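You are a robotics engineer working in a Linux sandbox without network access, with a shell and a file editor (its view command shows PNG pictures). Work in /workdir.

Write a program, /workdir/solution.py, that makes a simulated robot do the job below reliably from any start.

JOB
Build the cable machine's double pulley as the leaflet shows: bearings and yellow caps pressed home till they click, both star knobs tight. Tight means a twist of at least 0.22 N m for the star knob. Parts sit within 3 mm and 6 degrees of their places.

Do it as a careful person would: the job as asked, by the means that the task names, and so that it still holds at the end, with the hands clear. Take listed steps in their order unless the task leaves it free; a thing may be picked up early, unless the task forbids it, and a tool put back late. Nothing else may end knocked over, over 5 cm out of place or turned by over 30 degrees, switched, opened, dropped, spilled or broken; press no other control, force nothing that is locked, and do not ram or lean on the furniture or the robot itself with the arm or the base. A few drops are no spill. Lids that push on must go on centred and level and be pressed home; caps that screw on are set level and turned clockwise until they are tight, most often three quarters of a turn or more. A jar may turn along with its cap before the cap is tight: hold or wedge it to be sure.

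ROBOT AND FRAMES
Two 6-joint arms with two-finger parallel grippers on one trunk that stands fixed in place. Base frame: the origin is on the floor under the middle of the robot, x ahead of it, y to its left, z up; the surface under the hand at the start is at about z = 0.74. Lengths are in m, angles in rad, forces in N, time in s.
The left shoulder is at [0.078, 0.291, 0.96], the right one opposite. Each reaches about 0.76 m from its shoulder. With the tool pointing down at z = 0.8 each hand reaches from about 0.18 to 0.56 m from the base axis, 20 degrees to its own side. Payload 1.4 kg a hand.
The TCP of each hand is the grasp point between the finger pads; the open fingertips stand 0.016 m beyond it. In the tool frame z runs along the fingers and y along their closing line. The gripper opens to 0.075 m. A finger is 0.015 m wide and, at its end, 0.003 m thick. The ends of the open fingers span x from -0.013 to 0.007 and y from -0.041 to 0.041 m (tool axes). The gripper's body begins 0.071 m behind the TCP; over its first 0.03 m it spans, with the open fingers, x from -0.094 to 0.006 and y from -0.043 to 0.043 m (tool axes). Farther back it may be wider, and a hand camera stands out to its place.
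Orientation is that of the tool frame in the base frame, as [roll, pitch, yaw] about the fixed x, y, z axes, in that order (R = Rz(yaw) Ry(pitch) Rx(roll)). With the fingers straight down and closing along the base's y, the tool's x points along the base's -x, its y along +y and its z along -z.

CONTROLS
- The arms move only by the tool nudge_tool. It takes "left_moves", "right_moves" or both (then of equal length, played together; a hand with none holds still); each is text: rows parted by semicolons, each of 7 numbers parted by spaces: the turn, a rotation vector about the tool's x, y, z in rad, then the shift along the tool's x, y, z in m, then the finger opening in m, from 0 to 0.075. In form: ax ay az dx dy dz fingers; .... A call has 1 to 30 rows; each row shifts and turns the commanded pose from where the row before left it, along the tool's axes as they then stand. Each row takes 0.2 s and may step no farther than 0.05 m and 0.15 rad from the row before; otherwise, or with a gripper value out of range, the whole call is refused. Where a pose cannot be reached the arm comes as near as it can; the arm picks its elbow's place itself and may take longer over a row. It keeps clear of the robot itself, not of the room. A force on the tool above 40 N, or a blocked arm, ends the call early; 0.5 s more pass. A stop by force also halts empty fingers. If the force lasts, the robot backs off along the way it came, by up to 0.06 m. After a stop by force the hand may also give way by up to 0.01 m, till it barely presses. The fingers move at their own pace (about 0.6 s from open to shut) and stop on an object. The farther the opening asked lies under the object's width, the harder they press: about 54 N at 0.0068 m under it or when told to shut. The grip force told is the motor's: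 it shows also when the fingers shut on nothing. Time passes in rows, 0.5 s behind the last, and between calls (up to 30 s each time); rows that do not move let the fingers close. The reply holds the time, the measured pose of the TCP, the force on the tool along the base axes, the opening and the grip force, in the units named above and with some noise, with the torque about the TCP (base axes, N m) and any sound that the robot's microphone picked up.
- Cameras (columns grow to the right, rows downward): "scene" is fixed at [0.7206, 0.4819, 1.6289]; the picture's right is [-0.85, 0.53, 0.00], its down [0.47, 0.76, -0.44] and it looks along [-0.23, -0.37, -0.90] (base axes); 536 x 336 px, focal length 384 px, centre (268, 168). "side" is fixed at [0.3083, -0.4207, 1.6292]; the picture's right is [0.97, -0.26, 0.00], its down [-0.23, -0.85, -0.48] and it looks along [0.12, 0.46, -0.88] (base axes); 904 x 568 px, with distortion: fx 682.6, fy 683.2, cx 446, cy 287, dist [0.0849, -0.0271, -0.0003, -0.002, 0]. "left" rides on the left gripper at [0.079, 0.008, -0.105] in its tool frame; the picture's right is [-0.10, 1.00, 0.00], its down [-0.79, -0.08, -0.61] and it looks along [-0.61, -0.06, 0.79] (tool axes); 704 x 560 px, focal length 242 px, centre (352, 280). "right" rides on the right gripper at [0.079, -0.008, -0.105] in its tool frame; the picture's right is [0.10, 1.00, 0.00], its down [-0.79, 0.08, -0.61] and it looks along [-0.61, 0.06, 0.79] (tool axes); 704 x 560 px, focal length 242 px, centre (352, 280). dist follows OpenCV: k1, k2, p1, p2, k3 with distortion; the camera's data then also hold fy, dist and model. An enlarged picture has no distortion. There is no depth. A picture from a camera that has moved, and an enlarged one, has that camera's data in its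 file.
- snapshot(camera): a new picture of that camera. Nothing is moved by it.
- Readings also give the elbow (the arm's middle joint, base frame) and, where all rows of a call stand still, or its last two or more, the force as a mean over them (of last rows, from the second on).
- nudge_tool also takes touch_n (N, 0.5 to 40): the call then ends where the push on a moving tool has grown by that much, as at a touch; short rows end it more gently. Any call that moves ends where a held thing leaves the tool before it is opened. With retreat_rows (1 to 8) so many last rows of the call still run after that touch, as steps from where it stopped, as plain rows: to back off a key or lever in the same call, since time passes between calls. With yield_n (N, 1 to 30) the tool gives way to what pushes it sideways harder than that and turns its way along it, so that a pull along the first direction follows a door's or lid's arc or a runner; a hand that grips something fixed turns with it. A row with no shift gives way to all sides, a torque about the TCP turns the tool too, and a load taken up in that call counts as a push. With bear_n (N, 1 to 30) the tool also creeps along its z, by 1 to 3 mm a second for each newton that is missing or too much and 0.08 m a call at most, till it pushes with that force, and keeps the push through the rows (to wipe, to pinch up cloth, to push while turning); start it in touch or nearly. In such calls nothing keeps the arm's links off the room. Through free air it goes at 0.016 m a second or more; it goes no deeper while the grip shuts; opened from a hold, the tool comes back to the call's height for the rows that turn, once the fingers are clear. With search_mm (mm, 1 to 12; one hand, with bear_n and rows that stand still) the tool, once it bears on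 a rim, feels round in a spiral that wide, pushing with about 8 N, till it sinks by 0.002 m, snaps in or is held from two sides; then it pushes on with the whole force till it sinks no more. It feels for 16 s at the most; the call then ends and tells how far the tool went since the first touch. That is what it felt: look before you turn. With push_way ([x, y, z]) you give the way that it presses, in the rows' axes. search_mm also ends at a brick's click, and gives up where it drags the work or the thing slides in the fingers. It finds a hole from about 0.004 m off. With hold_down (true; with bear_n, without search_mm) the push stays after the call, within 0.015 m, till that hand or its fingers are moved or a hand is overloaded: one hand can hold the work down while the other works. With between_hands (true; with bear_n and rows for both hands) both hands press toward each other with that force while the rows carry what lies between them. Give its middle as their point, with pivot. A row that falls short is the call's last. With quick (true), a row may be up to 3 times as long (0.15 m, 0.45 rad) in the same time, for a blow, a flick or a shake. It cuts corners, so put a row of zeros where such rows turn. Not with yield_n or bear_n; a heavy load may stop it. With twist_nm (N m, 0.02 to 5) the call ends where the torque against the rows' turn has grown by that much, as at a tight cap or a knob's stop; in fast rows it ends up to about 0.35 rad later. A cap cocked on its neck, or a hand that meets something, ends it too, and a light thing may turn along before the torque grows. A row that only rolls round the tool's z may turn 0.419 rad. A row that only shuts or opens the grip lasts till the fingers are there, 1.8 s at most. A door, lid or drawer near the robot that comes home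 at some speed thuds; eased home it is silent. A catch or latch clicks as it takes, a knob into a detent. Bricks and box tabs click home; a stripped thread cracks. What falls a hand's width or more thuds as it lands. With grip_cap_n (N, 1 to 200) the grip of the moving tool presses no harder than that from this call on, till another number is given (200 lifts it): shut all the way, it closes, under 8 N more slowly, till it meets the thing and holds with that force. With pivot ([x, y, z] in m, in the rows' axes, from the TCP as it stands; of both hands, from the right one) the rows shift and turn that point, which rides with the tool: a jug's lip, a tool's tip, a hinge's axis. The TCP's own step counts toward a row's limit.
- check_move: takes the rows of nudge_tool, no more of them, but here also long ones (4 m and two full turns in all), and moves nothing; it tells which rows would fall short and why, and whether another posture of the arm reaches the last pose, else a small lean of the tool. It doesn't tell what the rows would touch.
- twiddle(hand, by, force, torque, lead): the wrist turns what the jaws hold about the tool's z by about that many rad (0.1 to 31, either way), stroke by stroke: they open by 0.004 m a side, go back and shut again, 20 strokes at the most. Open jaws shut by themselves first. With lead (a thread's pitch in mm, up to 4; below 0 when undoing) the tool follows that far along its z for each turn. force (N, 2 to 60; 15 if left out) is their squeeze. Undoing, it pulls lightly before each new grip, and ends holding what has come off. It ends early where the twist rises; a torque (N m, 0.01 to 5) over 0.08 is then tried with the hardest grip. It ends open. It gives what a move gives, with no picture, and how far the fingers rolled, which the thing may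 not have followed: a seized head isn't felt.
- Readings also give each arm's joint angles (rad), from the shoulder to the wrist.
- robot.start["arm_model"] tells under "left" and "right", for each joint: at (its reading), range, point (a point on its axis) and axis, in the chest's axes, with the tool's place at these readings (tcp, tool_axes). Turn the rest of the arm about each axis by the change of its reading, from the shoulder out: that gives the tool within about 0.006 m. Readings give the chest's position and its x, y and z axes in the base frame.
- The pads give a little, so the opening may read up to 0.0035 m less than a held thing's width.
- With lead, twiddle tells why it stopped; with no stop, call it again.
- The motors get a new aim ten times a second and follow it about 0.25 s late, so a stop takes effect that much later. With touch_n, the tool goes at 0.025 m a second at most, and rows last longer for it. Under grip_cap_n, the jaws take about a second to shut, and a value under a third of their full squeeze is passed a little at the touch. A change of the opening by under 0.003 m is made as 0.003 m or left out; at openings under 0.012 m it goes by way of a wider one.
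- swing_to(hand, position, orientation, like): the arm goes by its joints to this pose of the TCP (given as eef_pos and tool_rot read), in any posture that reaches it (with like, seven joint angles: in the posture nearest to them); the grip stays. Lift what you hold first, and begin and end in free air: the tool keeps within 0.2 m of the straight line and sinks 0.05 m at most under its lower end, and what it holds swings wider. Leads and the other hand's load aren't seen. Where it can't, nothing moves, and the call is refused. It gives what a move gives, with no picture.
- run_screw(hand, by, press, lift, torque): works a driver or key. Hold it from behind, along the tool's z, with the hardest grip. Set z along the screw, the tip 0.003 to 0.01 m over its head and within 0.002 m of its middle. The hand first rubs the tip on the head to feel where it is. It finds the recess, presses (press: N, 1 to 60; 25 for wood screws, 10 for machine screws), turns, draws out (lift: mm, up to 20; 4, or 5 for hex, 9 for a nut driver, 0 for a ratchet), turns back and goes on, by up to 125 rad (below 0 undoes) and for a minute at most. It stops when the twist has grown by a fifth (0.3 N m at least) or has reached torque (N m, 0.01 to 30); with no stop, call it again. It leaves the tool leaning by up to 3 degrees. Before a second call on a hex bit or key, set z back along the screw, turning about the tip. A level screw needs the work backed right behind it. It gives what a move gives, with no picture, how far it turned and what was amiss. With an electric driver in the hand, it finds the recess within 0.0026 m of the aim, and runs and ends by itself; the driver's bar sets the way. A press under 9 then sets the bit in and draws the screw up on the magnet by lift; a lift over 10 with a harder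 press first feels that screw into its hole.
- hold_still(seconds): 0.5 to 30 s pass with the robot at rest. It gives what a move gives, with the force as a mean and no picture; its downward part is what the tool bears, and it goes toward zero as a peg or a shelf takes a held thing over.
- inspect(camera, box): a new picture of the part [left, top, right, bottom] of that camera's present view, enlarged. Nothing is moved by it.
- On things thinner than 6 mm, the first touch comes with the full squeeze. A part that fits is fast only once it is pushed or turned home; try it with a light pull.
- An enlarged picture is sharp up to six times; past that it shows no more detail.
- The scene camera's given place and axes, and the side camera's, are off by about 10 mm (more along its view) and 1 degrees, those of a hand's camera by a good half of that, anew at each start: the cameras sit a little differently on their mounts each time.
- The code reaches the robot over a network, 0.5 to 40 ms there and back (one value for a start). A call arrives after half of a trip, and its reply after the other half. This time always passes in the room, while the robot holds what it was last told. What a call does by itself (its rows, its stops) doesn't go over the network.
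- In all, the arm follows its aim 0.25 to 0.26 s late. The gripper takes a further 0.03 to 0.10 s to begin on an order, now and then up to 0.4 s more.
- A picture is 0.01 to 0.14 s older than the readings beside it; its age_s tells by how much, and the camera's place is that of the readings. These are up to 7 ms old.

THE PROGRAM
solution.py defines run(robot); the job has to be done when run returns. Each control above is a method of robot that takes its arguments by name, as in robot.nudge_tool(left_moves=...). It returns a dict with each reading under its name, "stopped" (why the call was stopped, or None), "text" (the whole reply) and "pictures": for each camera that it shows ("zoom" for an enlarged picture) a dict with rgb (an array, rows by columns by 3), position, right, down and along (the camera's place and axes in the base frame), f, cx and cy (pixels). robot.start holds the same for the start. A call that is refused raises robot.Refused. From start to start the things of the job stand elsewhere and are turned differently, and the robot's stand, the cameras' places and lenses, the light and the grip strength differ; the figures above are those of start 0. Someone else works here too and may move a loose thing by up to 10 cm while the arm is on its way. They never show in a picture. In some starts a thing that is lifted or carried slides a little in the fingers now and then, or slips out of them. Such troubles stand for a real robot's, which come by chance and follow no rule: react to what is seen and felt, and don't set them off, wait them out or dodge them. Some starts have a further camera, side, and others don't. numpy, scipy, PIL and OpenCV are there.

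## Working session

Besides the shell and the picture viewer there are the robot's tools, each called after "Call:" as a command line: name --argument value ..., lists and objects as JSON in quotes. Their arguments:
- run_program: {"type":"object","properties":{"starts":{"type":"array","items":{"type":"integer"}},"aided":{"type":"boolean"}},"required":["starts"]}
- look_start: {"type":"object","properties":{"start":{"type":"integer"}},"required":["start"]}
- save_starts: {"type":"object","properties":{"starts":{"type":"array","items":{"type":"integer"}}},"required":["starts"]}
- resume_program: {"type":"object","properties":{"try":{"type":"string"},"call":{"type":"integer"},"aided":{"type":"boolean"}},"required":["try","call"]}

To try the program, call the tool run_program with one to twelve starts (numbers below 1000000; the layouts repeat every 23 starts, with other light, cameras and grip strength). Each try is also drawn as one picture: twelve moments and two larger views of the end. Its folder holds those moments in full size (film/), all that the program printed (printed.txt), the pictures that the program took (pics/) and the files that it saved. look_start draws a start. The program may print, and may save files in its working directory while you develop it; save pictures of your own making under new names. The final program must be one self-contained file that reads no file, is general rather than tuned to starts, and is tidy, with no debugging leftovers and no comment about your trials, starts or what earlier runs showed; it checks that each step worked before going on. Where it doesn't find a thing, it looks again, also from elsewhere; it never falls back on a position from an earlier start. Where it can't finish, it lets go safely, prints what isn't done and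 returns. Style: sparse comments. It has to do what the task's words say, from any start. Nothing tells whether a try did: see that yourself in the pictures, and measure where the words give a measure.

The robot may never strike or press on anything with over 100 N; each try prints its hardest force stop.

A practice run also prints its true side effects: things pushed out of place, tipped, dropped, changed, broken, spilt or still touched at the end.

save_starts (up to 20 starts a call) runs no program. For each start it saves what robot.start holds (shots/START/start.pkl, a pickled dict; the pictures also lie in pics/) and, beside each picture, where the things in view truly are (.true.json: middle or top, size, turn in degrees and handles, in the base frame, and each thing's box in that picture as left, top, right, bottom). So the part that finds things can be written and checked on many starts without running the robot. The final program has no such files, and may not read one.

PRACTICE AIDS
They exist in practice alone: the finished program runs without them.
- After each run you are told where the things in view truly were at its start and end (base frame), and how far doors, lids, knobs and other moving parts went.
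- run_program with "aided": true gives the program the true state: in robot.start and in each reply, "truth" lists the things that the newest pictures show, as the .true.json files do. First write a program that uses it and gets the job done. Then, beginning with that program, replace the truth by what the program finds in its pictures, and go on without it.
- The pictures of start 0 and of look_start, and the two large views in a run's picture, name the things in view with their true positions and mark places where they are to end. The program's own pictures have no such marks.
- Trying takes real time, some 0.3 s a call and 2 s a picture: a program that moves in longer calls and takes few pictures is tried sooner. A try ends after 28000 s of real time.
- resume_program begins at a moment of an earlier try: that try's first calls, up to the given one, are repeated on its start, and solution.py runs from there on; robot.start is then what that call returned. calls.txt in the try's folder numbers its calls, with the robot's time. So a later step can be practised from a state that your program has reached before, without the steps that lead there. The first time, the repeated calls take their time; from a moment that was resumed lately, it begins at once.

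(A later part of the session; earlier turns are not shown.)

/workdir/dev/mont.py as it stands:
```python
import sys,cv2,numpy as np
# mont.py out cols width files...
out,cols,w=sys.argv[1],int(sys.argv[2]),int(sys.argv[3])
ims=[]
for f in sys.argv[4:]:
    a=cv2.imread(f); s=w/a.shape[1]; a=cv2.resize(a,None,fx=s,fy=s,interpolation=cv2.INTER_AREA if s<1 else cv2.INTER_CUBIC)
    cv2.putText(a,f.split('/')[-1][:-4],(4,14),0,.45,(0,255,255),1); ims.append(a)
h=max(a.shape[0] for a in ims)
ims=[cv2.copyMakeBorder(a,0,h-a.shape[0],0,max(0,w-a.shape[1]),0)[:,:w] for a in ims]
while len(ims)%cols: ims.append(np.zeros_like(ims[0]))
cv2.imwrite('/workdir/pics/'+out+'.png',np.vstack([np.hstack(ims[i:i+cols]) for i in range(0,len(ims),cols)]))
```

```bash
cd /workdir/dev; sed -n 400,800p p5_job.py; cat lib.py sh.py
```

```text
        thing.T = on_table(*T[:2, 3], heading(T))
        self.let_go(arm)
        if thing is not self.plate:
            self.loose.append(thing)
        self.lift(arm)

    def free_places(self, thing, yaws, room):
        """Poses on the table at which the thing would have room on all sides."""
        others = cKDTree(self.obstacles(thing)[:, :2])
        outline = np.unique(thing.kind.points * [1, 1, 0], axis=0)[::3]
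        for x in np.arange(-0.01, 0.62, 0.025):
            for y in np.arange(-0.8, 0.81, 0.025):
                for yaw in yaws if off_deck(np.array([x, y])) > 0.06 else ():
                    P = apply(on_table(x, y, yaw), outline)
                    if self.ground.margin(P) > 0.025 and others.query(P[:, :2])[0].min() > room:
                        yield on_table(x, y, yaw)

    def carry(self, thing, grasps, places):
        """Moves a thing to the first of the places that one of the grasps can serve; gives the arm that did it."""
        obstacles = self.obstacles(thing)
        for T in places:
            turns = (0, np.pi) if thing.kind in (PLATE, COVER) else np.radians(np.arange(0, 360, 20))
            options = [(cost + grasp.cost(obstacles, T @ pose(rz(yaw))), i, yaw)
                       for i, (cost, grasp) in enumerate(grasps) for yaw in turns]
            cost, i, yaw = min(options, default=(np.inf, 0, 0))
            if cost < np.inf:
                self.pick(grasps[i][1])
                self.put_down(grasps[i][1].arm, T @ pose(rz(yaw)))
                return grasps[i][1].arm
        raise Failed(f'there is no way to move the {thing.kind.name}')

    def bring(self, thing, workers):
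        """Puts a thing down where one of the workers can take it well."""
        grasps = sum((self.grasps(arm, thing, FAR_TILTS)[:4] for arm in self.arms), [])
        is_cover = thing.kind is COVER
        obstacles = self.obstacles(thing)

        def effort(T):
            stretch = min(abs(norm((T[:3, 3] - SHOULDER[arm.side])[:2]) - 0.43) for arm in workers)
            return stretch + 0.3 * norm(T[:3, 3] - thing.T[:3, 3])

        def handy(T):
            return any(Grasp(arm, thing, yaw, WORK_TILTS[0]).cost(obstacles, T) < 0.8 for arm in workers
                       for yaw in ((0, np.pi) if is_cover else [bearing_from(arm.side, T[:3, 3])]))

        places = sorted(self.free_places(thing, np.radians(np.arange(0, 180, 22.5)) if is_cover else [0], 0.03), key=effort)
        self.carry(thing, grasps, filter(handy, places))

    def set_aside(self, arm):
        """Puts the load down on a free place nearby."""
        self.lift(arm)
        held, obstacles = arm.tool() @ arm.in_hand, self.obstacles(arm.load)
        places = self.free_places(arm.load, heading(held) + np.radians([0, -30, 30, -60, 60]), 0.03)
        for T in sorted(places, key=lambda T: norm(change(T, held) * [0, 0, 0.1, 1, 1, 0])):
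            goal = T @ inv(arm.in_hand)
            if all(arm.solve(shifted(goal, h * UP), 0.1) is not None for h in (0, 0.1)) and clearance(goal, arm.width + 0.012, obstacles) > 0.012:
                return self.put_down(arm, T)
        raise Failed(f'there is no place for the {arm.load.kind.name}')

    def free_hands(self):
        """Lets go of whatever is held, safely, and lifts the hands clear."""
        for arm in self.arms:
            if arm.load and not arm.holds():
                arm.load, arm.weight = None, 0.0
            if arm.load and self.fresh:
                self.let_go(arm)
            elif arm.load:
                self.set_aside(arm)
            self.lift(arm)

    # ------------------------------------------------------------ the work place

    @staticmethod
    def serves(arm, T):
        """Whether an arm can work on all posts of the plate at T."""
        def fits(x, yaw, height):
            tool = gripping(apply(T, [x, 0, height]), heading(T) + yaw, WORK_TILTS[0])
            return arm.solve(tool, 0.15) is not None and deck_room(tool) > 0.008
        return any(all(fits(x, yaw, height) for x in POSTS[::2] for height in (0.1, 0.005)) for yaw in (0, np.pi))

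    def set_up(self):
        """Stands the axle plate where the arms can best work on it."""
        if self.mounted or self.threading or all(self.serves(arm, self.plate.T) for arm in self.arms):
            return
        reach = {arm: [norm((thing.T[:3, 3] - SHOULDER[arm.side])[:2]) < 0.56 for thing in self.loose] for arm in self.arms}

        def effort(T):
            workers = [arm for arm in self.arms if norm((T[:3, 3] - SHOULDER[arm.side])[:2]) < 0.53 and self.serves(arm, T)]
            if not workers:
                return np.inf
            far = np.sum(~np.any([reach[arm] for arm in workers], axis=0))
            stretch = max(abs(norm((T[:3, 3] - SHOULDER[arm.side])[:2]) - 0.38) for arm in workers)
            return far + 10 * stretch + 2 * norm(T[:3, 3] - self.plate.T[:3, 3]) + 20 * max(0.0, 0.13 - off_deck(T[:3, 3]))

        places = [(effort(T), T) for T in self.free_places(self.plate, np.radians(np.arange(0, 180, 15)), 0.022)]
        log('stations', len(places), sorted(round(e, 2) for e, _ in places)[:5], 'now', effort(self.plate.T))
        places = sorted((place for place in places if place[0] < effort(self.plate.T) - 1), key=lambda place: place[0])
        if places:
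            grasps = sum((self.grasps(arm, self.plate, FAR_TILTS)[:12] for arm in self.arms), [])
            self.see_plate(self.carry(self.plate, grasps, (T for _, T in places)), doubt=0.02)

    # ------------------------------------------------------------ mounting

    def post_yaw(self, arm, kind, x, seat, tilt):
        """The best heading of the hand at a post, from the plate's long axis, as (cost, yaw)."""
        heights = seat + kind.grip_height, AXLE_TOP + kind.grip_height + 0.02
        openings = kind.width, min(OPEN, kind.width + 0.012)
        obstacles, options = self.obstacles(), [(np.inf, 0)]
        local = apply(inv(self.plate.T), obstacles) - [x, 0, 0]
        obstacles = obstacles[(norm(local[:, :2]) > (kind.radius + 0.001 if self.fresh else 0.006)) & (local[:, 2] > heights[0] + (0.01 if kind is BEARING else 0.002))]
        for swing in (0,) if kind is COVER else np.radians([0, -8, 8, -16, 16, -25, 25, -40, 40, -55, 55, -70, 70, 90]):
            for yaw in (swing, swing + np.pi):
                poses = [gripping(apply(self.plate.T, [x, 0, h]), heading(self.plate.T) + yaw, tilt) for h in heights]
                joints = [arm.solve(T, 0.08) for T in poses]
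                if all(q is not None for q in joints):
                    room = min(clearance(T, opening, obstacles) for T in poses for opening in openings)
                    if room > 0.002:
                        cost = 0.3 * abs(joints[0][5]) + 0.5 * abs(swing) + (abs(swing) > 0.5) + 100 * max(0.0, 0.012 - room)
                        options.append((cost + 0.5 * self.whim(), yaw))
        return min(options)

    def fetch(self, kind, x, seat):
        """Picks up a part of this kind with an arm that can mount it."""
        for _ in range(4):
            at_post = {(arm, tilt): self.post_yaw(arm, kind, x, seat, tilt)[0] for arm in self.arms for tilt in WORK_TILTS}
            workers = [arm for arm in self.arms if at_post[arm, WORK_TILTS[0]] < np.inf]
            things = [thing for thing in self.loose if thing.kind is kind]
            if not workers or not things:
                break
            options = [(cost + at_post[arm, grasp.tilt] + 0.1 * self.parked(arm), grasp) for arm in workers
                       for thing in things for cost, grasp in self.grasps(arm, thing, WORK_TILTS, True)]
            cost, grasp = min(options, key=lambda option: option[0], default=(np.inf, None))
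            if cost < np.inf:
                self.pick(grasp)
                return grasp.arm
            self.bring(min(things, key=lambda thing: norm(thing.T[:3, 3] - self.plate.T[:3, 3])), workers)
        raise Failed(f'no {kind.name} can be fetched')

    def over_post(self, arm, place, yaw):
        """The tool pose that holds the load upright with its underside at a place on the plate."""
        R = facing(heading(self.plate.T) + yaw, np.arcsin(-arm.in_hand[0, 2]))
        R = turn(np.cross(R @ arm.in_hand[:3, 2], self.plate.T[:3, 2])) @ R
        if arm.load.kind is COVER:
            R = rz(wrap(heading(self.plate.T) - heading(R @ arm.in_hand[:3, :3]), np.pi)) @ R
        return pose(R, apply(self.plate.T, place) - R @ arm.in_hand[:3, 3])

    def base(self, arm):
        """The load's underside in the plate's axes."""
        return apply(inv(self.plate.T) @ arm.tool(), arm.in_hand[:3, 3])

    def thread(self, arm, x, seat):
        """Lowers the load over the post at x; gives the hand's heading."""
        kind = arm.load.kind
        self.lift(arm)
        self.see_load(arm)
        cost, yaw = self.post_yaw(arm, kind, x, seat, np.arcsin(-arm.in_hand[0, 2]))
        log('THREAD', kind.name, x, 'cost %.2f yaw %.0f' % (cost, np.degrees(yaw)), f1(arm.in_hand[:3, 3]), f1(arm.in_hand[:3, 2]))
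        if cost == np.inf:
            raise Failed(f'the {kind.name} lies badly in the fingers')
        top = np.array([x, 0, AXLE_TOP if x in AXLES or kind is COVER else POST_TOP])
        aside = np.array([0, 0.055 * np.sign(self.plate.T[0, 1]), 0]) * (kind is COVER)
        self.threading = True
        self.travel(arm, self.over_post(arm, top + aside + 0.025 * UP, yaw))
        view = self.see_plate(arm, apply(self.plate.T, top - 0.02 * UP), 1.6 if kind is COVER else 2.2)
        self.see_load(arm)
        if kind is not COVER:
            top = self.see_post(view, x)
        gap, tolerance = 2.5 * MM, (0.4 * MM, 1.5 * MM, 0.006 if kind is COVER else 1)
        for probe in ((0, 0), (0, 0), (2, 0), (-2, 0), (0, 2), (0, -2)):
            mouth, point = top + rz(yaw) @ [*probe, -0.4] * MM, arm.in_hand[:3, 3]
            if kind is COVER:
                arm.follow(arm.straight(self.over_post(arm, top + aside + 0.012 * UP, yaw), 0.01))
                arm.follow(arm.straight(self.over_post(arm, top + 0.8 * aside + 0.008 * UP, yaw), 0.005))
                self.see_plate(arm, None, 1.4)
                arm.follow(arm.straight(self.over_post(arm, top + 0.007 * UP, yaw), 0.01))
            arm.follow(arm.straight(arm.tool(arm.poised(self.over_post(arm, mouth, yaw), gap + 0.001)), 0.008))
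            for _ in range(3):
                if kind is not COVER:
                    self.see_plate(arm, apply(self.plate.T, top - 0.015 * UP))
                before = arm.tool()
                arm.trim(self.over_post(arm, mouth, yaw), point, gap, tolerance)
                if kind is COVER or norm(apply(arm.tool(), point) - apply(before, point)) < 0.002:
                    break
            log('aligned', probe, f1(arm.miss(self.over_post(arm, mouth, yaw), point, gap)[0]), f1(self.base(arm) - top))
            arm.dip(self.base(arm)[2] - top[2] + 0.0045)
            log('dipped', f1(self.base(arm) - top))
            for sway in (0.006, 0.016, 0.028):
                if self.base(arm)[2] > top[2] - 0.0035:
                    arm.feel(0.005, sway, 0.03 * (kind is COVER))
                    log('felt', f1(self.base(arm) - top), arm.wrench[3:])
            if self.base(arm)[2] < top[2] - 0.0035:
                break
            log('blocked', f1(self.base(arm) - top))
            if kind is CAP: self.see_plate(arm, apply(self.plate.T, top - 0.015 * UP)); self.see_load(arm); log('blocked at', f1(self.base(arm) - top))
            arm.follow(arm.straight(shifted(arm.tool(), 0.008 * UP), 0.004), free=False)
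            self.see_load(arm)
        else:
            raise Failed(f'the {kind.name} does not go on its post')
        self.fresh = [Thing(kind, pose(p=(x, 0, seat)))]
        self.sink(arm, top, seat, yaw)
        return yaw

    def sink(self, arm, top, seat, yaw):
        """Slides the load down its post as far as it goes freely, and leaves it there."""
        kind = arm.load.kind
        while True:
            height = self.base(arm)[2]
            goal = max(seat - 0.002, height - (0.007 if kind in (KNOB, CAP) or height > top[2] - 0.008 else 0.02))
            arm.follow(arm.straight(self.over_post(arm, [*top[:2], goal], yaw), 0.005), free=False)
            log('sunk', f1(self.base(arm) - [*top[:2], seat]), arm.wrench[3:])
            if kind not in (KNOB, CAP) and seat + 0.005 < self.base(arm)[2] > height - 0.002:
                arm.feel(0.005, 0.016, 0.04 * (kind is COVER))
                log('felt', f1(self.base(arm) - [*top[:2], seat]), arm.wrench[3:])
            if self.base(arm)[2] < seat + 0.0015 or self.base(arm)[2] > height - 0.002:
                break
        self.calibration.plate_moved(self.plate.T, 0.002, 0.02)
        self.let_go(arm)
        self.lift(arm)

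    def hover(self, kind, x, seat):
        """Brings an empty hand over a post; gives the arm and its heading."""
        options = [(*self.post_yaw(arm, kind, x, seat, WORK_TILTS[0]), arm) for arm in self.arms]
        cost, yaw, arm = min(options, key=lambda option: option[0] + 0.3 * self.parked(option[2]))
        if cost == np.inf:
            raise Failed(f'no arm reaches the post of the {kind.name}')
        if not arm.calibrated:
            self.calibrate(arm)
        self.travel(arm, gripping(apply(self.plate.T, [x, 0, 0.09]), heading(self.plate.T) + yaw, WORK_TILTS[0]), min(OPEN, kind.width + 0.012))
        return arm, yaw

    def push_down(self, arm, x, seat, yaw):
        """Takes hold of a part that is stuck on its post and works it down."""
        part = self.stack()[-1]
        grasp = Grasp(arm, part, yaw, WORK_TILTS[0])
        arm.follow(arm.straight(grasp.tool(grasp.over)), grasp.gape)
        self.straddle(grasp)
        self.grip(grasp)
        self.sink(arm, np.array([x, 0, AXLE_TOP]), seat, yaw)

    def clicked(self):
        return sum(arm.clicks for arm in self.arms) > self.clicks

    def press(self, arm, x, yaw):
        """Presses the part on a post down with the fingertips till it clicks."""
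        part = self.fresh[0]
        top = part.T[2, 3] + part.kind.height

        def at(height):
            return gripping(apply(self.plate.T, [x, 0, height]), heading(self.plate.T) + yaw, WORK_TILTS[0], 0)

        arm.follow(arm.straight(at(max(top + 0.01, AXLE_TOP + 0.005))), 0.019 if part.kind is BEARING else 0.0)
        self.see_plate(arm, apply(self.plate.T, [x, 0, 0.04]))
        if part.kind is BEARING:
            arm.trim(at(AXLE_TOP + 0.005), TIP, 0, (1.5 * MM, 4 * MM, 1))
        arm.follow(arm.straight(arm.tool(arm.poised(at(top), 0.004)), 0.008))
        arm.trim(at(top), TIP, 0.004, (0.7 * MM, 2 * MM, 1))
        arm.dip(apply(arm.tool(), TIP)[2] - apply(at(top), TIP)[2] + 0.002)
        try:
            for force in (8, 15, 21, 26, 30, 33):
                arm.bear(force)
                log('press', force, f1(apply(inv(self.plate.T) @ arm.tool(), TIP) - [x, 0, top]), arm.wrench[3:], self.clicked())
                if self.clicked():
                    break
        except Stopped:
            pass
        arm.relax()
        self.lift(arm)

    # ------------------------------------------------------------ tightening the knobs

    def best_stroke(self, x):
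        """The arm and tilt with the widest range of headings round the axle at x, and that range."""
        place = apply(self.plate.T, [x, 0, 0.044 + KNOB.grip_height])
        obstacles = self.obstacles()
        obstacles = obstacles[(obstacles[:, 2] > TABLE + 0.06) & (norm(obstacles[:, :2] - place[:2]) > 0.03)]
        options = []
        for arm in self.arms:
            for tilt in np.radians([6, 12, 20, 27]):
                low = None
                for yaw in bearing_from(arm.side, place) + np.radians(np.arange(-120, 121, 5)):
                    poses = [gripping(place + h * UP, yaw, tilt) for h in (0, 0.04)]
                    if all(arm.solve(T, 0.1) is not None and clearance(T, 0.056, obstacles) > 0.005 for T in poses):
                        low = yaw if low is None else low
                        options.append((min(yaw - low, 3.3) - 0.4 * self.parked(arm) - 0.1 * abs(ik(arm.side, poses[0])[5]), arm, tilt, low, yaw))
                    else:
                        low = None
        _, arm, tilt, low, high = max(options, key=lambda option: option[0], default=(0, None, 0, 0, 0))
        if high - low < LOBE + 0.1:
            raise Failed('no arm can turn the star knob')
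        return arm, tilt, low, high

    def twist(self, arm, x, angle, force):
        """Turns the knob in the hand clockwise about its axle while bearing on it."""
        axle, T = pose(p=apply(self.plate.T, [x, 0, 0])), arm.tool()
        path = [arm.need(axle @ pose(rz(-a)) @ inv(axle) @ T) for a in np.linspace(0, angle, 3 + int(angle / 0.085))[1:]]
        aims = [aim + arm.effort(q, -force * UP) for aim, q in zip(arm.leading(path)[0], path)]
        arm.play(aims + [aims[-1]] * 2)
        return -change(arm.tool(), T)[2]

    def screw(self, x, seat):
        """Turns the knob on the axle at x down, stroke by stroke, till it is tight."""
        arm, tilt, low, high = self.best_stroke(x)
        log('SCREW', arm.side, np.degrees([tilt, low, high]))
        if not arm.calibrated:
            self.calibrate(arm)
        torques, twist, snug, now = [], 0.0, 0.0, None
        for _ in range(70):
            knob = self.stack()[-1]
            start = high - (high - heading(knob.T)) % LOBE
            grasp = Grasp(arm, knob, start - heading(knob.T), tilt)
            if now is None:
                self.travel(arm, grasp.tool(grasp.over + 0.005), 0.056)
            else:
                arm.follow([arm.need(gripping(knob.T[:3, 3] + UP * (grasp.height + MM), yaw, tilt))
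                            for yaw in np.linspace(now, start, 3 + int(abs(start - now) / 0.12))[1:]])
            proud = self.height_on_post(arm, KNOB, x, seat)
            knob.T = self.stack()[-1].T
            grasp.yaw = start - heading(knob.T) - wrap(start - heading(knob.T), LOBE)
            if now is None:
                self.straddle(grasp)
            else:
                arm.trim(grasp.tool(MM), TIP, 0, (0.8 * MM, 2 * MM, 1))
            self.grip(grasp)
            now = start
            while now > low + 0.05 and twist < TIGHT and snug < 0.8:
                angle, force = (0.08, 18) if twist > 0.1 else (0.2, 12) if proud < 1.5 * MM else (0.6, 4)
                angle = min(angle, now - low)
                turned = self.twist(arm, x, angle, force)
                now, proud = now - turned, proud - PITCH * turned / (2 * np.pi)
                torques.append(arm.wrench[2])
                twist = torques[-1] - min(0.2, np.median(torques))
                snug = (snug + angle) * (twist > 0.1)
                log('  twist %.3f of %.3f: %.2f' % (turned, angle, twist), arm.wrench, f1(self.base(arm) - [x, 0, seat]))
            self.let_go(arm, 0.018)
            left = arm.tool() @ arm.in_hand
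            self.plate.T = shifted(self.plate.T, (left[:3, 3] - apply(self.plate.T, [x, 0, 0])) * [1, 1, 0])
            self.calibration.plate_moved(self.plate.T, 0.003, 0.03)
            self.fresh = [Thing(KNOB, pose(rz(heading(left) - heading(self.plate.T)), (x, 0, seat + max(0.0, proud))))]
            if twist >= TIGHT or snug >= 0.8:
                break
        self.lift(arm)
        if twist < 0.75 * TIGHT or self.height_on_post(arm, KNOB, x, seat) > 1.5 * MM:
            raise Failed('the star knob is not tight')

    # ------------------------------------------------------------ the steps

    def mount(self, kind, x, seat):
        """Does one step of the leaflet, or the rest of it."""
        proud = None
        if self.threading:
            arm, yaw = self.hover(kind, x, seat)
            proud = self.see_mounted(arm, kind, x, seat)
        if proud is None:
            self.threading = False
            arm = self.fetch(kind, x, seat)
            yaw = self.thread(arm, x, seat)
            proud = self.height_on_post(arm, kind, x, seat)
        if kind is KNOB:
            self.screw(x, seat)
        elif kind in (BEARING, CAP):
            for _ in range(2):
                if not self.clicked():
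                    self.press(arm, x, yaw)
                    proud = self.height_on_post(arm, kind, x, seat)
            if proud > (2.5 * MM if self.clicked() else 0.5 * MM):
                self.clicks = sum(arm.clicks for arm in self.arms)
                raise Failed(f'the {kind.name} has not clicked home')
        elif proud > 3 * MM:
            self.push_down(arm, x, seat, yaw)
            if self.height_on_post(arm, kind, x, seat) > 3 * MM:
                raise Failed(f'the {kind.name} is stuck on its post')
        self.mounted.append(Thing(kind, pose(self.fresh[0].T[:3, :3], (x, 0, seat))))
        self.fresh, self.threading, self.clicks = [], False, sum(arm.clicks for arm in self.arms)

    def build(self):
        self.free_hands()
        self.survey()
        self.set_up()
        for step in STEPS[len(self.mounted):]:
            checkpoint(self)
            self.mount(*step)

    def finish(self):
        self.free_hands()
        for arm in self.arms:
            self.park(arm)


def work(job, robot):
    while len(job.mounted) < len(STEPS) and job.setbacks[len(job.mounted)] < 6:
        try:
            job.build()
        except (Failed, robot.Refused) as reason:
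            log('FAILED', reason, [f.name for f in traceback.extract_tb(reason.__traceback__)][2:])
            job.setbacks[len(job.mounted)] += 1
    try:
        job.finish()
    except (Failed, robot.Refused) as reason:
        print('The hands are not parked:', reason)
    left = Counter(kind.name for kind, _, _ in STEPS[len(job.mounted):])
    print('Not mounted: ' + ', '.join(f'{n} x {name}' for name, n in left.items()) if left else 'The double pulley is built.')
import pickle,glob,json,sys,time
for _f in ('p1_core','p2_vision','p3_arm','p4_table','p5_job'):
    import os
    if os.path.exists(f'/workdir/dev/{_f}.py'): exec(compile(open(f'/workdir/dev/{_f}.py').read(),_f,'exec'))
np.set_printoptions(precision=4,suppress=True,linewidth=170)
def draw(v,shape,T,name=None,crop=False,im=None):
    im=np.ascontiguousarray(v.rgb[:,:,::-1]).copy() if im is None else im
    P,u,n,c=v.edges(shape,T)
    if len(P):
        at,s=v.peaks(u,n,c,3);ok=((s>.3)&(np.abs(at)<max(1,.0002*v.scale(T[:3,3])))).any(1)
        for p,w in zip(u,ok): cv2.circle(im,tuple(np.int32(p*16)),14,(0,255,0) if w else (255,0,255),-1,cv2.LINE_AA,4)
        if crop:
            c=u.mean(0);r=int(np.abs(u-c).max()*1.3)+5;im=cv2.getRectSubPix(im,(2*r,2*r),tuple(c))
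    if name: cv2.imwrite(name,im)
    return im
def f1(v,k=1e3): return '['+' '.join('%.1f'%x for x in np.ravel(v)*k)+']'
VERB=[0]
def log(*a):
    if VERB[0]: print(*a)
KINDS={k.name:k for k in(SPACER,SHEAVE,BEARING,SLEEVE,KNOB,CAP,COVER,PLATE)}
def pic(run,n,L=None):
    L=L or pickle.load(open(f'/workdir/runs/{run}/log.pkl','rb'))
    p=L['PICS'][n];return View(dict(rgb=cv2.imread(f'/workdir/runs/{run}/v{n:03d}.jpg')[:,:,::-1],f=p['f'],cx=p['centre'][0]+.5,cy=p['centre'][1]+.5),p['T']),p
from lib import *
# sh.py run_start cols width n n n : draws the last (or best) fit of each shape in these pictures
run=sys.argv[1];L=pickle.load(open(f'/workdir/runs/{run}/log.pkl','rb'))
KINDS={k.name:k for k in(SPACER,SHEAVE,BEARING,SLEEVE,KNOB,CAP,COVER,PLATE)}
def load(n,L=L,run=run):
    p=L['PICS'][n];v=View(dict(rgb=cv2.imread(f'/workdir/runs/{run}/v{n:03d}.jpg')[:,:,::-1],f=p['f'],cx=p['centre'][0]+.5,cy=p['centre'][1]+.5),p['T']);return v,p
def setup(v,f):
    v.T=f['cam'];v.hand=f['hand'];v.screens=[(T,KINDS[k].solids) for T,k in f['screens'] if k]
if __name__=='__main__':
  out=[]
  for a in sys.argv[4:]:
    n=int(a.rstrip('r'));v,p=load(n);im=np.clip(v.rgb[:,:,::-1]*(110/max(v.rgb.mean(),60)),0,255).astype(np.uint8).copy();best={}
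    for f in p['fits']:
        if f['shape'] not in best or f['quality']>best[f['shape']]['quality']: best[f['shape']]=f
    for k,f in best.items():
        shape=assembly(*[[Thing(KINDS[n],T) for n,T in g] for g in f['parts']]) if k=='assembly' else globals().get(k) if k!='shape' else None
        if shape and a[-1]!='r': setup(v,f);draw(v,shape,f['T'],im=im)
    cv2.imwrite(f'/tmp/{n}.png',im);out.append(f'/tmp/{n}.png')
  os.system('python3 /workdir/dev/mont.py m %s %s %s'%(sys.argv[2],sys.argv[3],' '.join(out)))
```

```bash
cd /workdir/runs; for s in 0 1 8; do echo "=== $s"; awk '/CHECKPOINT 14/{f=1} f' 019_start$s/out.txt | cut -c1-170 | head -75; done
```

```text
=== 0
1266/171 CHECKPOINT 14 sim 2160 real 4102 cpu 93
1266/171 PICK cap right yaw 0 tilt 27 [615.8 -246.0 740.0]
1270/172 thing cap q 0.89 n 81 [-0.7 -1.2 0.2 3.8 -5.0 -4.1] [619.6 -251.0 735.9]
1272/173 thing cap q 0.93 n 86 [-1.8 0.1 -1.5 -0.2 0.7 0.3] [619.4 -250.3 736.2]
1287/173 at [-1.9 0.3 5.0]
1289/173 grip w 14.0 f 32
1292/174 load cap q 0.97 n 66 [5.3 8.8 -4.2 0.2 -0.1 -0.6] w 14.0
1292/174 THREAD cap -0.081 cost 0.46 yaw 0 [7.0 -0.1 20.9] [-467.9 9.5 -883.7]
1294/175 plate right q 0.61 n 131 [-1.7 1.4 -8.2 0.4 0.2 -2.5]
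1295/176 load cap q 0.94 n 68 [1.7 0.6 -1.0 1.5 -0.2 -2.3] w 14.0
1295/176 post q 0.79 n 33 [0.1 0.1 0.0]
1297/177 plate right q 0.58 n 84 [2.8 1.4 3.9 -0.9 0.6 0.5]
1312/178 plate right q 0.61 n 98 [-0.9 -1.9 -4.9 0.9 -1.2 0.2]
1326/178 aligned (0, 0) [-0.8 -0.1 1.0 -5.9] [0.9 -1.3 1.1]
1327/178 dipped [1.5 -1.3 0.9]
1328/178 felt [4.1 -2.4 0.9] [-1.1 -0.7  3.2]
1329/178 felt [5.6 -3.4 0.8] [-2.4 -0.9  3.9]
1330/178 felt [6.9 -5.9 -5.5] [ 0.5 -0.3 -0.4]
1331/178 sunk [6.3 -6.8 1.8] [ 0.8 -0.6  1.6]
1332/178 sunk [6.5 -6.5 1.8] [-0.7  0.3 -0.1]
1336/179 plate right q 0.54 n 110 [-0.3 0.6 8.5 -0.3 -0.7 0.3]
1336/179 mounted cap q 0.23 n 21 [0.2 -1.4 16.2] [1.0 1.3 1000.0]
1336/179 FAILED the cap is not on its post ['mount', 'height_on_post']
1348/180    slab [357.0 1.6] r 0.22 q 0.52 n 241
1348/180    slab [405.8 101.6] r 0.15 q 0.13 n 58
1348/180    slab [361.3 -38.3] r 0.11 q 0.10 n 45
1351/181 plate left q 0.68 n 298 [-4.9 3.1 16.5 -0.4 -1.7 2.0]
1351/181    cand cap [504.0 -100.0] r 0.45 q 0.51 n 47
1351/181    cand cap [412.4 -116.7] r 0.45 q 0.58 n 53
1351/181 SURVEY 0 {'cap': 1}
1359/182 SURVEY 1 {'cap': 1}
1367/183 SURVEY 2 {'cap': 1}
1375/184 SURVEY 3 {'cap': 1}
1383/185 SURVEY 4 {'cap': 1}
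1391/186    cand cap [570.6 -814.4] r 0.14 q 0.53 n 49
1391/186 SURVEY 5 {'cap': 1}
1391/186 CHECKPOINT 14 sim 2334 real 4472 cpu 110
1395/187 plate left q 0.93 n 75 [2.7 -4.2 8.1 -0.7 1.2 -0.8]
1395/187 mounted cap q 0.08 n 5 [-0.1 -1.7 -1.4] [-0.0 0.5 1000.0]
1395/187 PICK cap right yaw 30 tilt 27 [504.0 -100.0 740.0]
1401/188 thing cap q 0.88 n 80 [0.6 -1.2 -1.0 2.1 -0.7 -3.6] [506.2 -100.8 736.4]
1403/189 thing cap q 0.92 n 84 [0.2 -0.9 -0.4 -1.0 -0.4 1.5] [505.2 -101.1 737.9]
1409/189 at [-0.7 -0.7 5.0]
1411/189 grip w 13.8 f 33
1413/190 load cap q 0.96 n 66 [4.5 10.4 -2.6 -0.0 -0.0 0.2] w 13.8
1413/190 THREAD cap -0.081 cost 0.54 yaw 0 [7.6 -0.0 21.2] [-467.4 2.7 -884.0]
1415/191 plate right q 0.60 n 127 [-1.6 0.4 -11.8 -1.0 0.8 -1.9]
1416/192 load cap q 0.97 n 71 [1.4 1.4 -0.7 1.3 -0.2 -2.0] w 13.8
1416/192 post q 0.78 n 32 [0.0 0.2 0.0]
1418/193 plate right q 0.60 n 106 [1.5 0.7 -0.6 -0.3 -0.2 0.5]
1433/194 plate right q 0.58 n 108 [-1.7 -0.6 -3.3 0.5 -0.8 -0.3]
1442/195 plate right q 0.58 n 91 [2.2 1.6 2.6 -0.1 0.5 -0.0]
1456/195 aligned (0, 0) [-0.3 0.3 0.1 -0.2] [0.6 -1.1 2.0]
1457/195 dipped [0.7 -1.2 1.2]
1458/195 felt [2.3 -2.1 1.3] [-0.7  0.2  2.6]
1459/195 felt [3.7 -2.5 1.4] [-0.4 -0.2  3.9]
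1460/195 felt [7.1 -5.6 -0.6] [-0.4 -0.7  2.5]
1460/195 blocked [7.1 -5.6 -0.6]
1461/196 plate right q 0.63 n 113 [-1.2 -0.9 -2.4 -0.2 0.2 0.2]
1462/197 load cap q 0.95 n 69 [-4.2 -1.7 1.7 -0.0 0.1 -0.4] w 13.8
1462/197 blocked at [6.8 -6.0 -0.6]
1464/198 load cap q 0.97 n 72 [-0.7 0.7 0.3 0.1 0.0 -0.1] w 13.8
1466/199 plate right q 0.63 n 106 [-0.9 0.9 14.8 -0.9 0.2 0.4]
1472/199 aligned (0, 0) [0.1 0.3 -0.3 11.3] [0.7 -1.0 2.4]
1473/199 dipped [0.5 -0.3 0.8]
1474/199 felt [1.1 -0.4 0.8] [-0.7  0.   4.1]
1475/199 felt [1.8 -0.7 0.7] [-0.4 -0.6  5. ]
1476/199 felt [4.0 -1.2 0.7] [-1.2 -0.4  3.7]
1476/199 blocked [4.0 -1.2 0.7]
1477/200 plate right q 0.63 n 109 [1.9 -0.7 -11.4 0.6 -0.3 -0.8]
1478/201 load cap q 0.95 n 70 [1.3 9.0 -1.4 0.1 -0.1 -0.1] w 13.8
1478/201 blocked at [4.2 -1.5 1.7]
1480/202 load cap q 0.96 n 71 [0.3 2.1 -0.2 0.2 -0.0 -0.2] w 13.8
1482/203 plate right q 0.59 n 95 [-0.2 0.1 1.1 -0.0 0.9 0.3]
1494/204 plate right q 0.61 n 105 [-1.7 0.8 6.0 -0.3 -0.4 0.3]
=== 1
1342/161 CHECKPOINT 14 sim 2203 real 4068 cpu 73
1342/161 PICK cap right yaw 15 tilt 27 [573.8 -141.1 740.0]
1345/162 thing cap q 0.95 n 86 [-1.6 -1.2 6.3 -14.3 -10.9 -4.3] [559.5 -152.0 735.7]
1347/163 thing cap q 0.95 n 86 [-1.5 0.1 -3.2 -0.1 -1.0 -0.1] [559.4 -153.1 735.6]
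1357/163 at [-3.7 -0.2 2.1]
1359/163 grip w 14.1 f 58
1361/164 load cap q 0.93 n 56 [4.6 11.0 -2.2 -0.0 -0.1 -0.3] w 14.1
1361/164 THREAD cap -0.081 cost 0.34 yaw 0 [3.7 -0.1 19.2] [-450.9 13.8 -892.5]
1363/165 plate right q 0.72 n 136 [-0.5 -2.0 4.3 -1.4 2.4 -0.4]
1364/166 load cap q 1.00 n 60 [-2.9 -1.6 1.8 1.1 -0.1 -1.7] w 14.1
1364/166 post q 0.83 n 35 [-0.0 -0.0 -0.0]
1366/167 plate right q 0.66 n 94 [-1.0 -0.0 -2.0 0.7 -0.9 0.1]
1371/168 plate right q 0.72 n 114 [-0.8 0.2 -1.0 0.3 -0.3 -0.2]
1371/168 aligned (0, 0) [0.1 -0.2 -0.6 -0.2] [1.4 -0.1 2.7]
1372/168 dipped [0.8 0.3 0.6]
1373/168 felt [2.0 0.2 0.5] [0.2 0.4 3.2]
1374/168 felt [4.1 0.4 0.4] [-0.8  0.4  3.8]
1375/168 felt [6.5 0.9 0.4] [-1.  -1.5  0.5]
1375/168 blocked [6.5 0.9 0.4]
1376/169 plate right q 0.73 n 120 [0.6 -0.5 5.4 -1.8 1.3 -0.5]
1377/170 load cap q 0.92 n 54 [-2.5 3.0 0.5 -0.1 0.0 0.1] w 14.1
1377/170 blocked at [6.3 -0.9 0.9]
1379/171 load cap q 1.00 n 60 [-4.5 1.5 2.0 0.2 0.0 -0.2] w 14.1
1381/172 plate right q 0.70 n 130 [0.5 0.6 -4.4 0.9 -0.4 0.5]
1388/173 plate right q 0.74 n 106 [-0.6 -0.1 0.2 0.1 -0.2 0.1]
1388/173 aligned (0, 0) [0.4 -0.0 0.9 -0.7] [0.5 0.2 1.2]
1389/173 dipped [0.4 -0.0 0.2]
1390/173 felt [1.2 -0.0 0.2] [-1.4 -0.7  3.6]
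1391/173 felt [3.4 0.0 0.4] [0.3 1.3 1.8]
1392/173 felt [6.0 0.9 0.4] [ 0.5 -0.1  1.9]
1392/173 blocked [6.0 0.9 0.4]
1393/174 plate right q 0.74 n 122 [-0.2 0.2 2.8 -1.1 0.4 -0.4]
1394/175 load cap q 0.92 n 54 [0.7 9.5 -0.1 -0.1 0.0 0.1] w 14.1
1394/175 blocked at [6.4 -0.0 0.7]
1396/176 load cap q 1.00 n 60 [0.0 0.7 0.1 0.1 0.0 -0.2] w 14.1
1398/177 plate right q 0.72 n 131 [1.0 0.6 -4.2 1.6 -0.5 0.1]
1404/178 plate right q 0.68 n 104 [0.1 -1.1 0.0 0.1 -0.1 0.1]
1404/178 aligned (2, 0) [0.0 0.2 0.5 -0.1] [2.6 -0.2 1.6]
1405/178 dipped [2.4 -0.0 0.6]
1406/178 felt [3.5 0.1 0.6] [ 0.  -0.2  3.4]
1407/178 felt [4.5 0.4 0.6] [-0.9 -1.3  2.3]
1408/178 felt [6.7 5.3 -4.6] [-0.8  0.3 -0.1]
1409/178 sunk [7.8 3.9 3.4] [-1.  -1.2 -0.9]
1410/178 sunk [7.8 3.4 1.6] [-0.5  1.  -0.4]
1414/179 plate right q 0.70 n 160 [0.9 0.1 1.4 -0.5 -0.2 -0.2]
1414/179 mounted cap q 0.37 n 34 [0.0 1.1 9.9] [-1.4 1.3 1000.0]
1414/179 FAILED the cap is not on its post ['mount', 'height_on_post']
1425/180    slab [638.0 768.8] r 0.32 q 0.16 n 59
1425/180    slab [327.1 82.8] r 0.18 q 0.74 n 327
1425/180    slab [334.7 99.2] r 0.16 q 0.36 n 159
1425/180    slab [293.5 8.9] r 0.13 q 0.35 n 165
1428/181 plate left q 0.62 n 252 [-5.9 -5.6 -20.3 -6.8 -4.0 1.4]
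1428/181    cand cap [326.2 -173.6] r 0.51 q 0.72 n 66
1428/181    cand cap [295.4 -39.9] r 0.48 q 0.74 n 68
1428/181 SURVEY 0 {'cap': 1}
1436/182 SURVEY 1 {'cap': 1}
1444/183 SURVEY 2 {'cap': 1}
1452/184 SURVEY 3 {'cap': 1}
1460/185 SURVEY 4 {'cap': 1}
1468/186    cand cap [528.2 -827.3] r 0.11 q 0.45 n 42
1468/186    cand cap [525.8 -770.0] r 0.11 q 0.51 n 47
1468/186 SURVEY 5 {'cap': 1}
1468/186 CHECKPOINT 14 sim 2384 real 4449 cpu 84
1471/187 plate right q 0.65 n 138 [5.5 4.6 0.5 -0.7 -1.4 -2.1]
1471/187 mounted cap q 0.33 n 30 [-0.0 1.5 10.0] [-1.0 0.6 1000.0]
1471/187 PICK cap right yaw 45 tilt 24 [326.2 -173.6 740.0]
1474/188 thing cap q 0.90 n 82 [0.4 -1.2 29.3 -6.3 -2.6 -2.0] [319.9 -176.2 738.0]
1476/189 thing cap q 0.91 n 84 [0.6 0.0 0.8 -0.6 -0.0 1.0] [319.3 -176.2 739.0]
1478/189 at [-2.4 -0.9 2.2]
1480/189 grip w 13.7 f 52
1482/190 load cap q 0.98 n 58 [4.1 10.8 -0.8 -0.6 -0.1 0.8] w 13.7
1482/190 THREAD cap -0.081 cost 0.60 yaw 0 [4.2 -0.1 19.6] [-415.8 3.8 -909.4]
1484/191 plate right q 0.68 n 141 [-0.5 0.6 -0.8 0.6 0.4 0.4]
1485/192 load cap q 0.98 n 60 [-5.3 -0.1 2.4 1.2 -0.0 -1.7] w 13.7
1485/192 post q 0.83 n 35 [-0.0 -0.0 -0.0]
=== 8
1224/168 CHECKPOINT 14 sim 2057 real 3985 cpu 90
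1224/168 PICK cap right yaw 30 tilt 27 [454.3 -46.7 740.0]
1227/169 thing cap q 0.95 n 86 [0.2 -1.6 0.2 1.6 -0.7 -1.7] [455.9 -47.3 738.3]
1229/170 thing cap q 0.96 n 87 [-0.3 -0.2 -0.3 -0.4 -0.6 0.5] [455.5 -47.9 738.7]
1233/170 at [-2.0 -0.5 2.3]
1235/170 grip w 13.9 f 54
1237/171 load cap q 0.93 n 57 [0.1 7.8 -0.1 0.0 0.1 0.1] w 13.9
1237/171 THREAD cap -0.081 cost 0.39 yaw 0 [5.4 0.1 19.1] [-466.4 -0.8 -884.6]
1239/172 plate right q 0.60 n 117 [-3.5 1.8 -8.6 0.2 0.0 -0.6]
1240/173 load cap q 0.97 n 58 [-1.7 -2.3 1.2 0.9 -0.1 -1.4] w 13.9
1240/173 post q 0.79 n 33 [0.0 0.1 0.0]
1242/174 plate right q 0.54 n 75 [2.1 0.7 -4.7 0.0 0.9 -0.8]
1257/175 plate right q 0.58 n 87 [0.4 -0.5 -1.6 0.9 -0.3 -0.0]
1271/175 aligned (0, 0) [0.1 -1.1 0.8 -6.5] [1.8 -0.0 1.3]
1272/175 dipped [1.7 -0.3 0.9]
1273/175 felt [2.9 -0.9 1.0] [-1.5  0.   3.3]
1274/175 felt [4.2 -0.9 0.7] [-1.7 -0.6  3.5]
1275/175 felt [6.0 -1.1 0.8] [-1.6  0.1  1.8]
1275/175 blocked [6.0 -1.1 0.8]
1276/176 plate right q 0.63 n 104 [-1.4 -0.0 0.8 -0.4 0.1 -0.3]
1277/177 load cap q 0.92 n 55 [-0.1 9.4 0.0 -0.1 0.0 0.1] w 13.9
1277/177 blocked at [6.1 -1.5 1.1]
1279/178 load cap q 1.00 n 61 [0.7 2.4 0.2 0.1 -0.0 -0.1] w 13.9
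1281/179 plate right q 0.57 n 85 [-1.4 0.2 12.1 0.3 -0.4 0.8]
1293/180 plate right q 0.63 n 104 [2.2 0.7 -14.0 0.8 -0.2 -0.5]
1298/180 aligned (0, 0) [0.1 -0.3 -0.5 -1.0] [1.6 -0.6 2.6]
1299/180 dipped [1.3 0.2 0.8]
1300/180 felt [2.3 -0.5 0.8] [-1.3 -0.4  4.3]
1301/180 felt [3.9 -1.2 0.8] [-0.5  0.3  3.2]
1302/180 felt [6.9 -2.1 0.8] [-0.5  0.   2.2]
1302/180 blocked [6.9 -2.1 0.8]
1303/181 plate right q 0.60 n 103 [-0.5 -1.4 -0.4 -0.4 0.4 -0.4]
1304/182 load cap q 0.93 n 56 [1.1 2.0 -0.4 -0.1 -0.0 0.1] w 13.9
1304/182 blocked at [6.8 -2.7 1.1]
1306/183 load cap q 0.98 n 61 [0.3 2.1 0.1 0.1 -0.0 -0.1] w 13.9
1308/184 plate right q 0.62 n 93 [0.7 0.3 4.0 -0.7 1.2 0.4]
1312/184 aligned (2, 0) [0.2 -0.1 0.4 1.5] [3.0 -0.3 1.7]
1313/184 dipped [3.1 -0.1 0.9]
1314/184 felt [4.8 -1.1 1.0] [-0.9 -0.1  3.3]
1315/184 felt [6.3 -1.3 0.9] [-0.3 -0.7  2.7]
1316/184 felt [8.0 0.6 -4.3] [ 0.5  0.6 -0.9]
1317/184 sunk [8.1 -1.3 1.0] [1.7 1.8 0.7]
1321/185 plate right q 0.60 n 136 [-1.8 0.9 12.7 -0.2 -0.8 0.6]
1321/185 mounted cap q 0.29 n 27 [0.0 -0.7 9.6] [3.9 3.0 1000.0]
1321/185 FAILED the cap is not on its post ['mount', 'height_on_post']
1332/186    slab [311.7 -3.1] r 0.37 q 0.55 n 246
1332/186    slab [657.1 578.1] r 0.25 q 0.20 n 61
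1335/187 plate right q 0.67 n 304 [2.2 -6.1 -9.6 0.1 0.3 0.0]
1335/187    cand cap [532.1 -214.4] r 0.63 q 0.60 n 55
1335/187    cand cap [495.6 -115.5] r 0.61 q 0.56 n 52
1335/187 SURVEY 0 {'cap': 1}
1341/188 SURVEY 1 {'cap': 1}
1349/189 SURVEY 2 {'cap': 1}
1357/190 SURVEY 3 {'cap': 1}
1365/191 SURVEY 4 {'cap': 1}
1373/192 SURVEY 5 {'cap': 1}
1373/192 CHECKPOINT 14 sim 2270 real 4557 cpu 112
1377/193 plate right q 0.57 n 118 [-1.7 5.7 6.5 -0.9 1.0 0.1]
1377/193 mounted cap q 0.30 n 27 [0.1 -0.7 10.7] [3.0 -0.2 1000.0]
1377/193 PICK cap right yaw 15 tilt 27 [532.1 -214.4 740.0]
1381/194 thing cap q 0.95 n 87 [-0.5 -1.3 -0.7 -0.2 -0.3 -3.0] [531.9 -214.7 737.0]
1383/195 thing cap q 0.96 n 88 [-0.5 0.3 -1.2 -0.2 0.3 0.3] [531.7 -214.4 737.3]
1386/195 at [-2.6 -0.8 3.7]
1388/195 grip w 13.7 f 54
1390/196 load cap q 1.00 n 62 [3.3 8.8 -1.1 0.2 -0.0 -0.5] w 13.7
1390/196 THREAD cap -0.081 cost 0.47 yaw -8 [5.8 -0.0 20.1] [-465.4 4.6 -885.1]
1392/197 plate right q 0.65 n 126 [0.2 1.3 -14.5 1.4 -0.2 -0.1]
1393/198 load cap q 0.97 n 63 [-1.7 -1.3 1.2 0.9 -0.1 -1.4] w 13.7
1393/198 post q 0.90 n 38 [-0.0 -0.0 0.0]
1395/199 plate right q 0.65 n 104 [-1.8 0.5 -0.1 -0.7 0.1 -0.4]
1409/199 aligned (0, 0) [-1.1 0.0 -2.3 9.3] [2.4 -2.2 4.4]
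1410/199 dipped [2.4 -2.3 3.7]
1411/199 felt [2.7 -2.6 3.9] [-1.5 -1.4  5.5]
1412/199 felt [3.0 -2.0 4.0] [-2.6 -2.4  4. ]
1413/199 felt [3.4 -1.8 3.9] [-1.3 -2.3  4.7]
```

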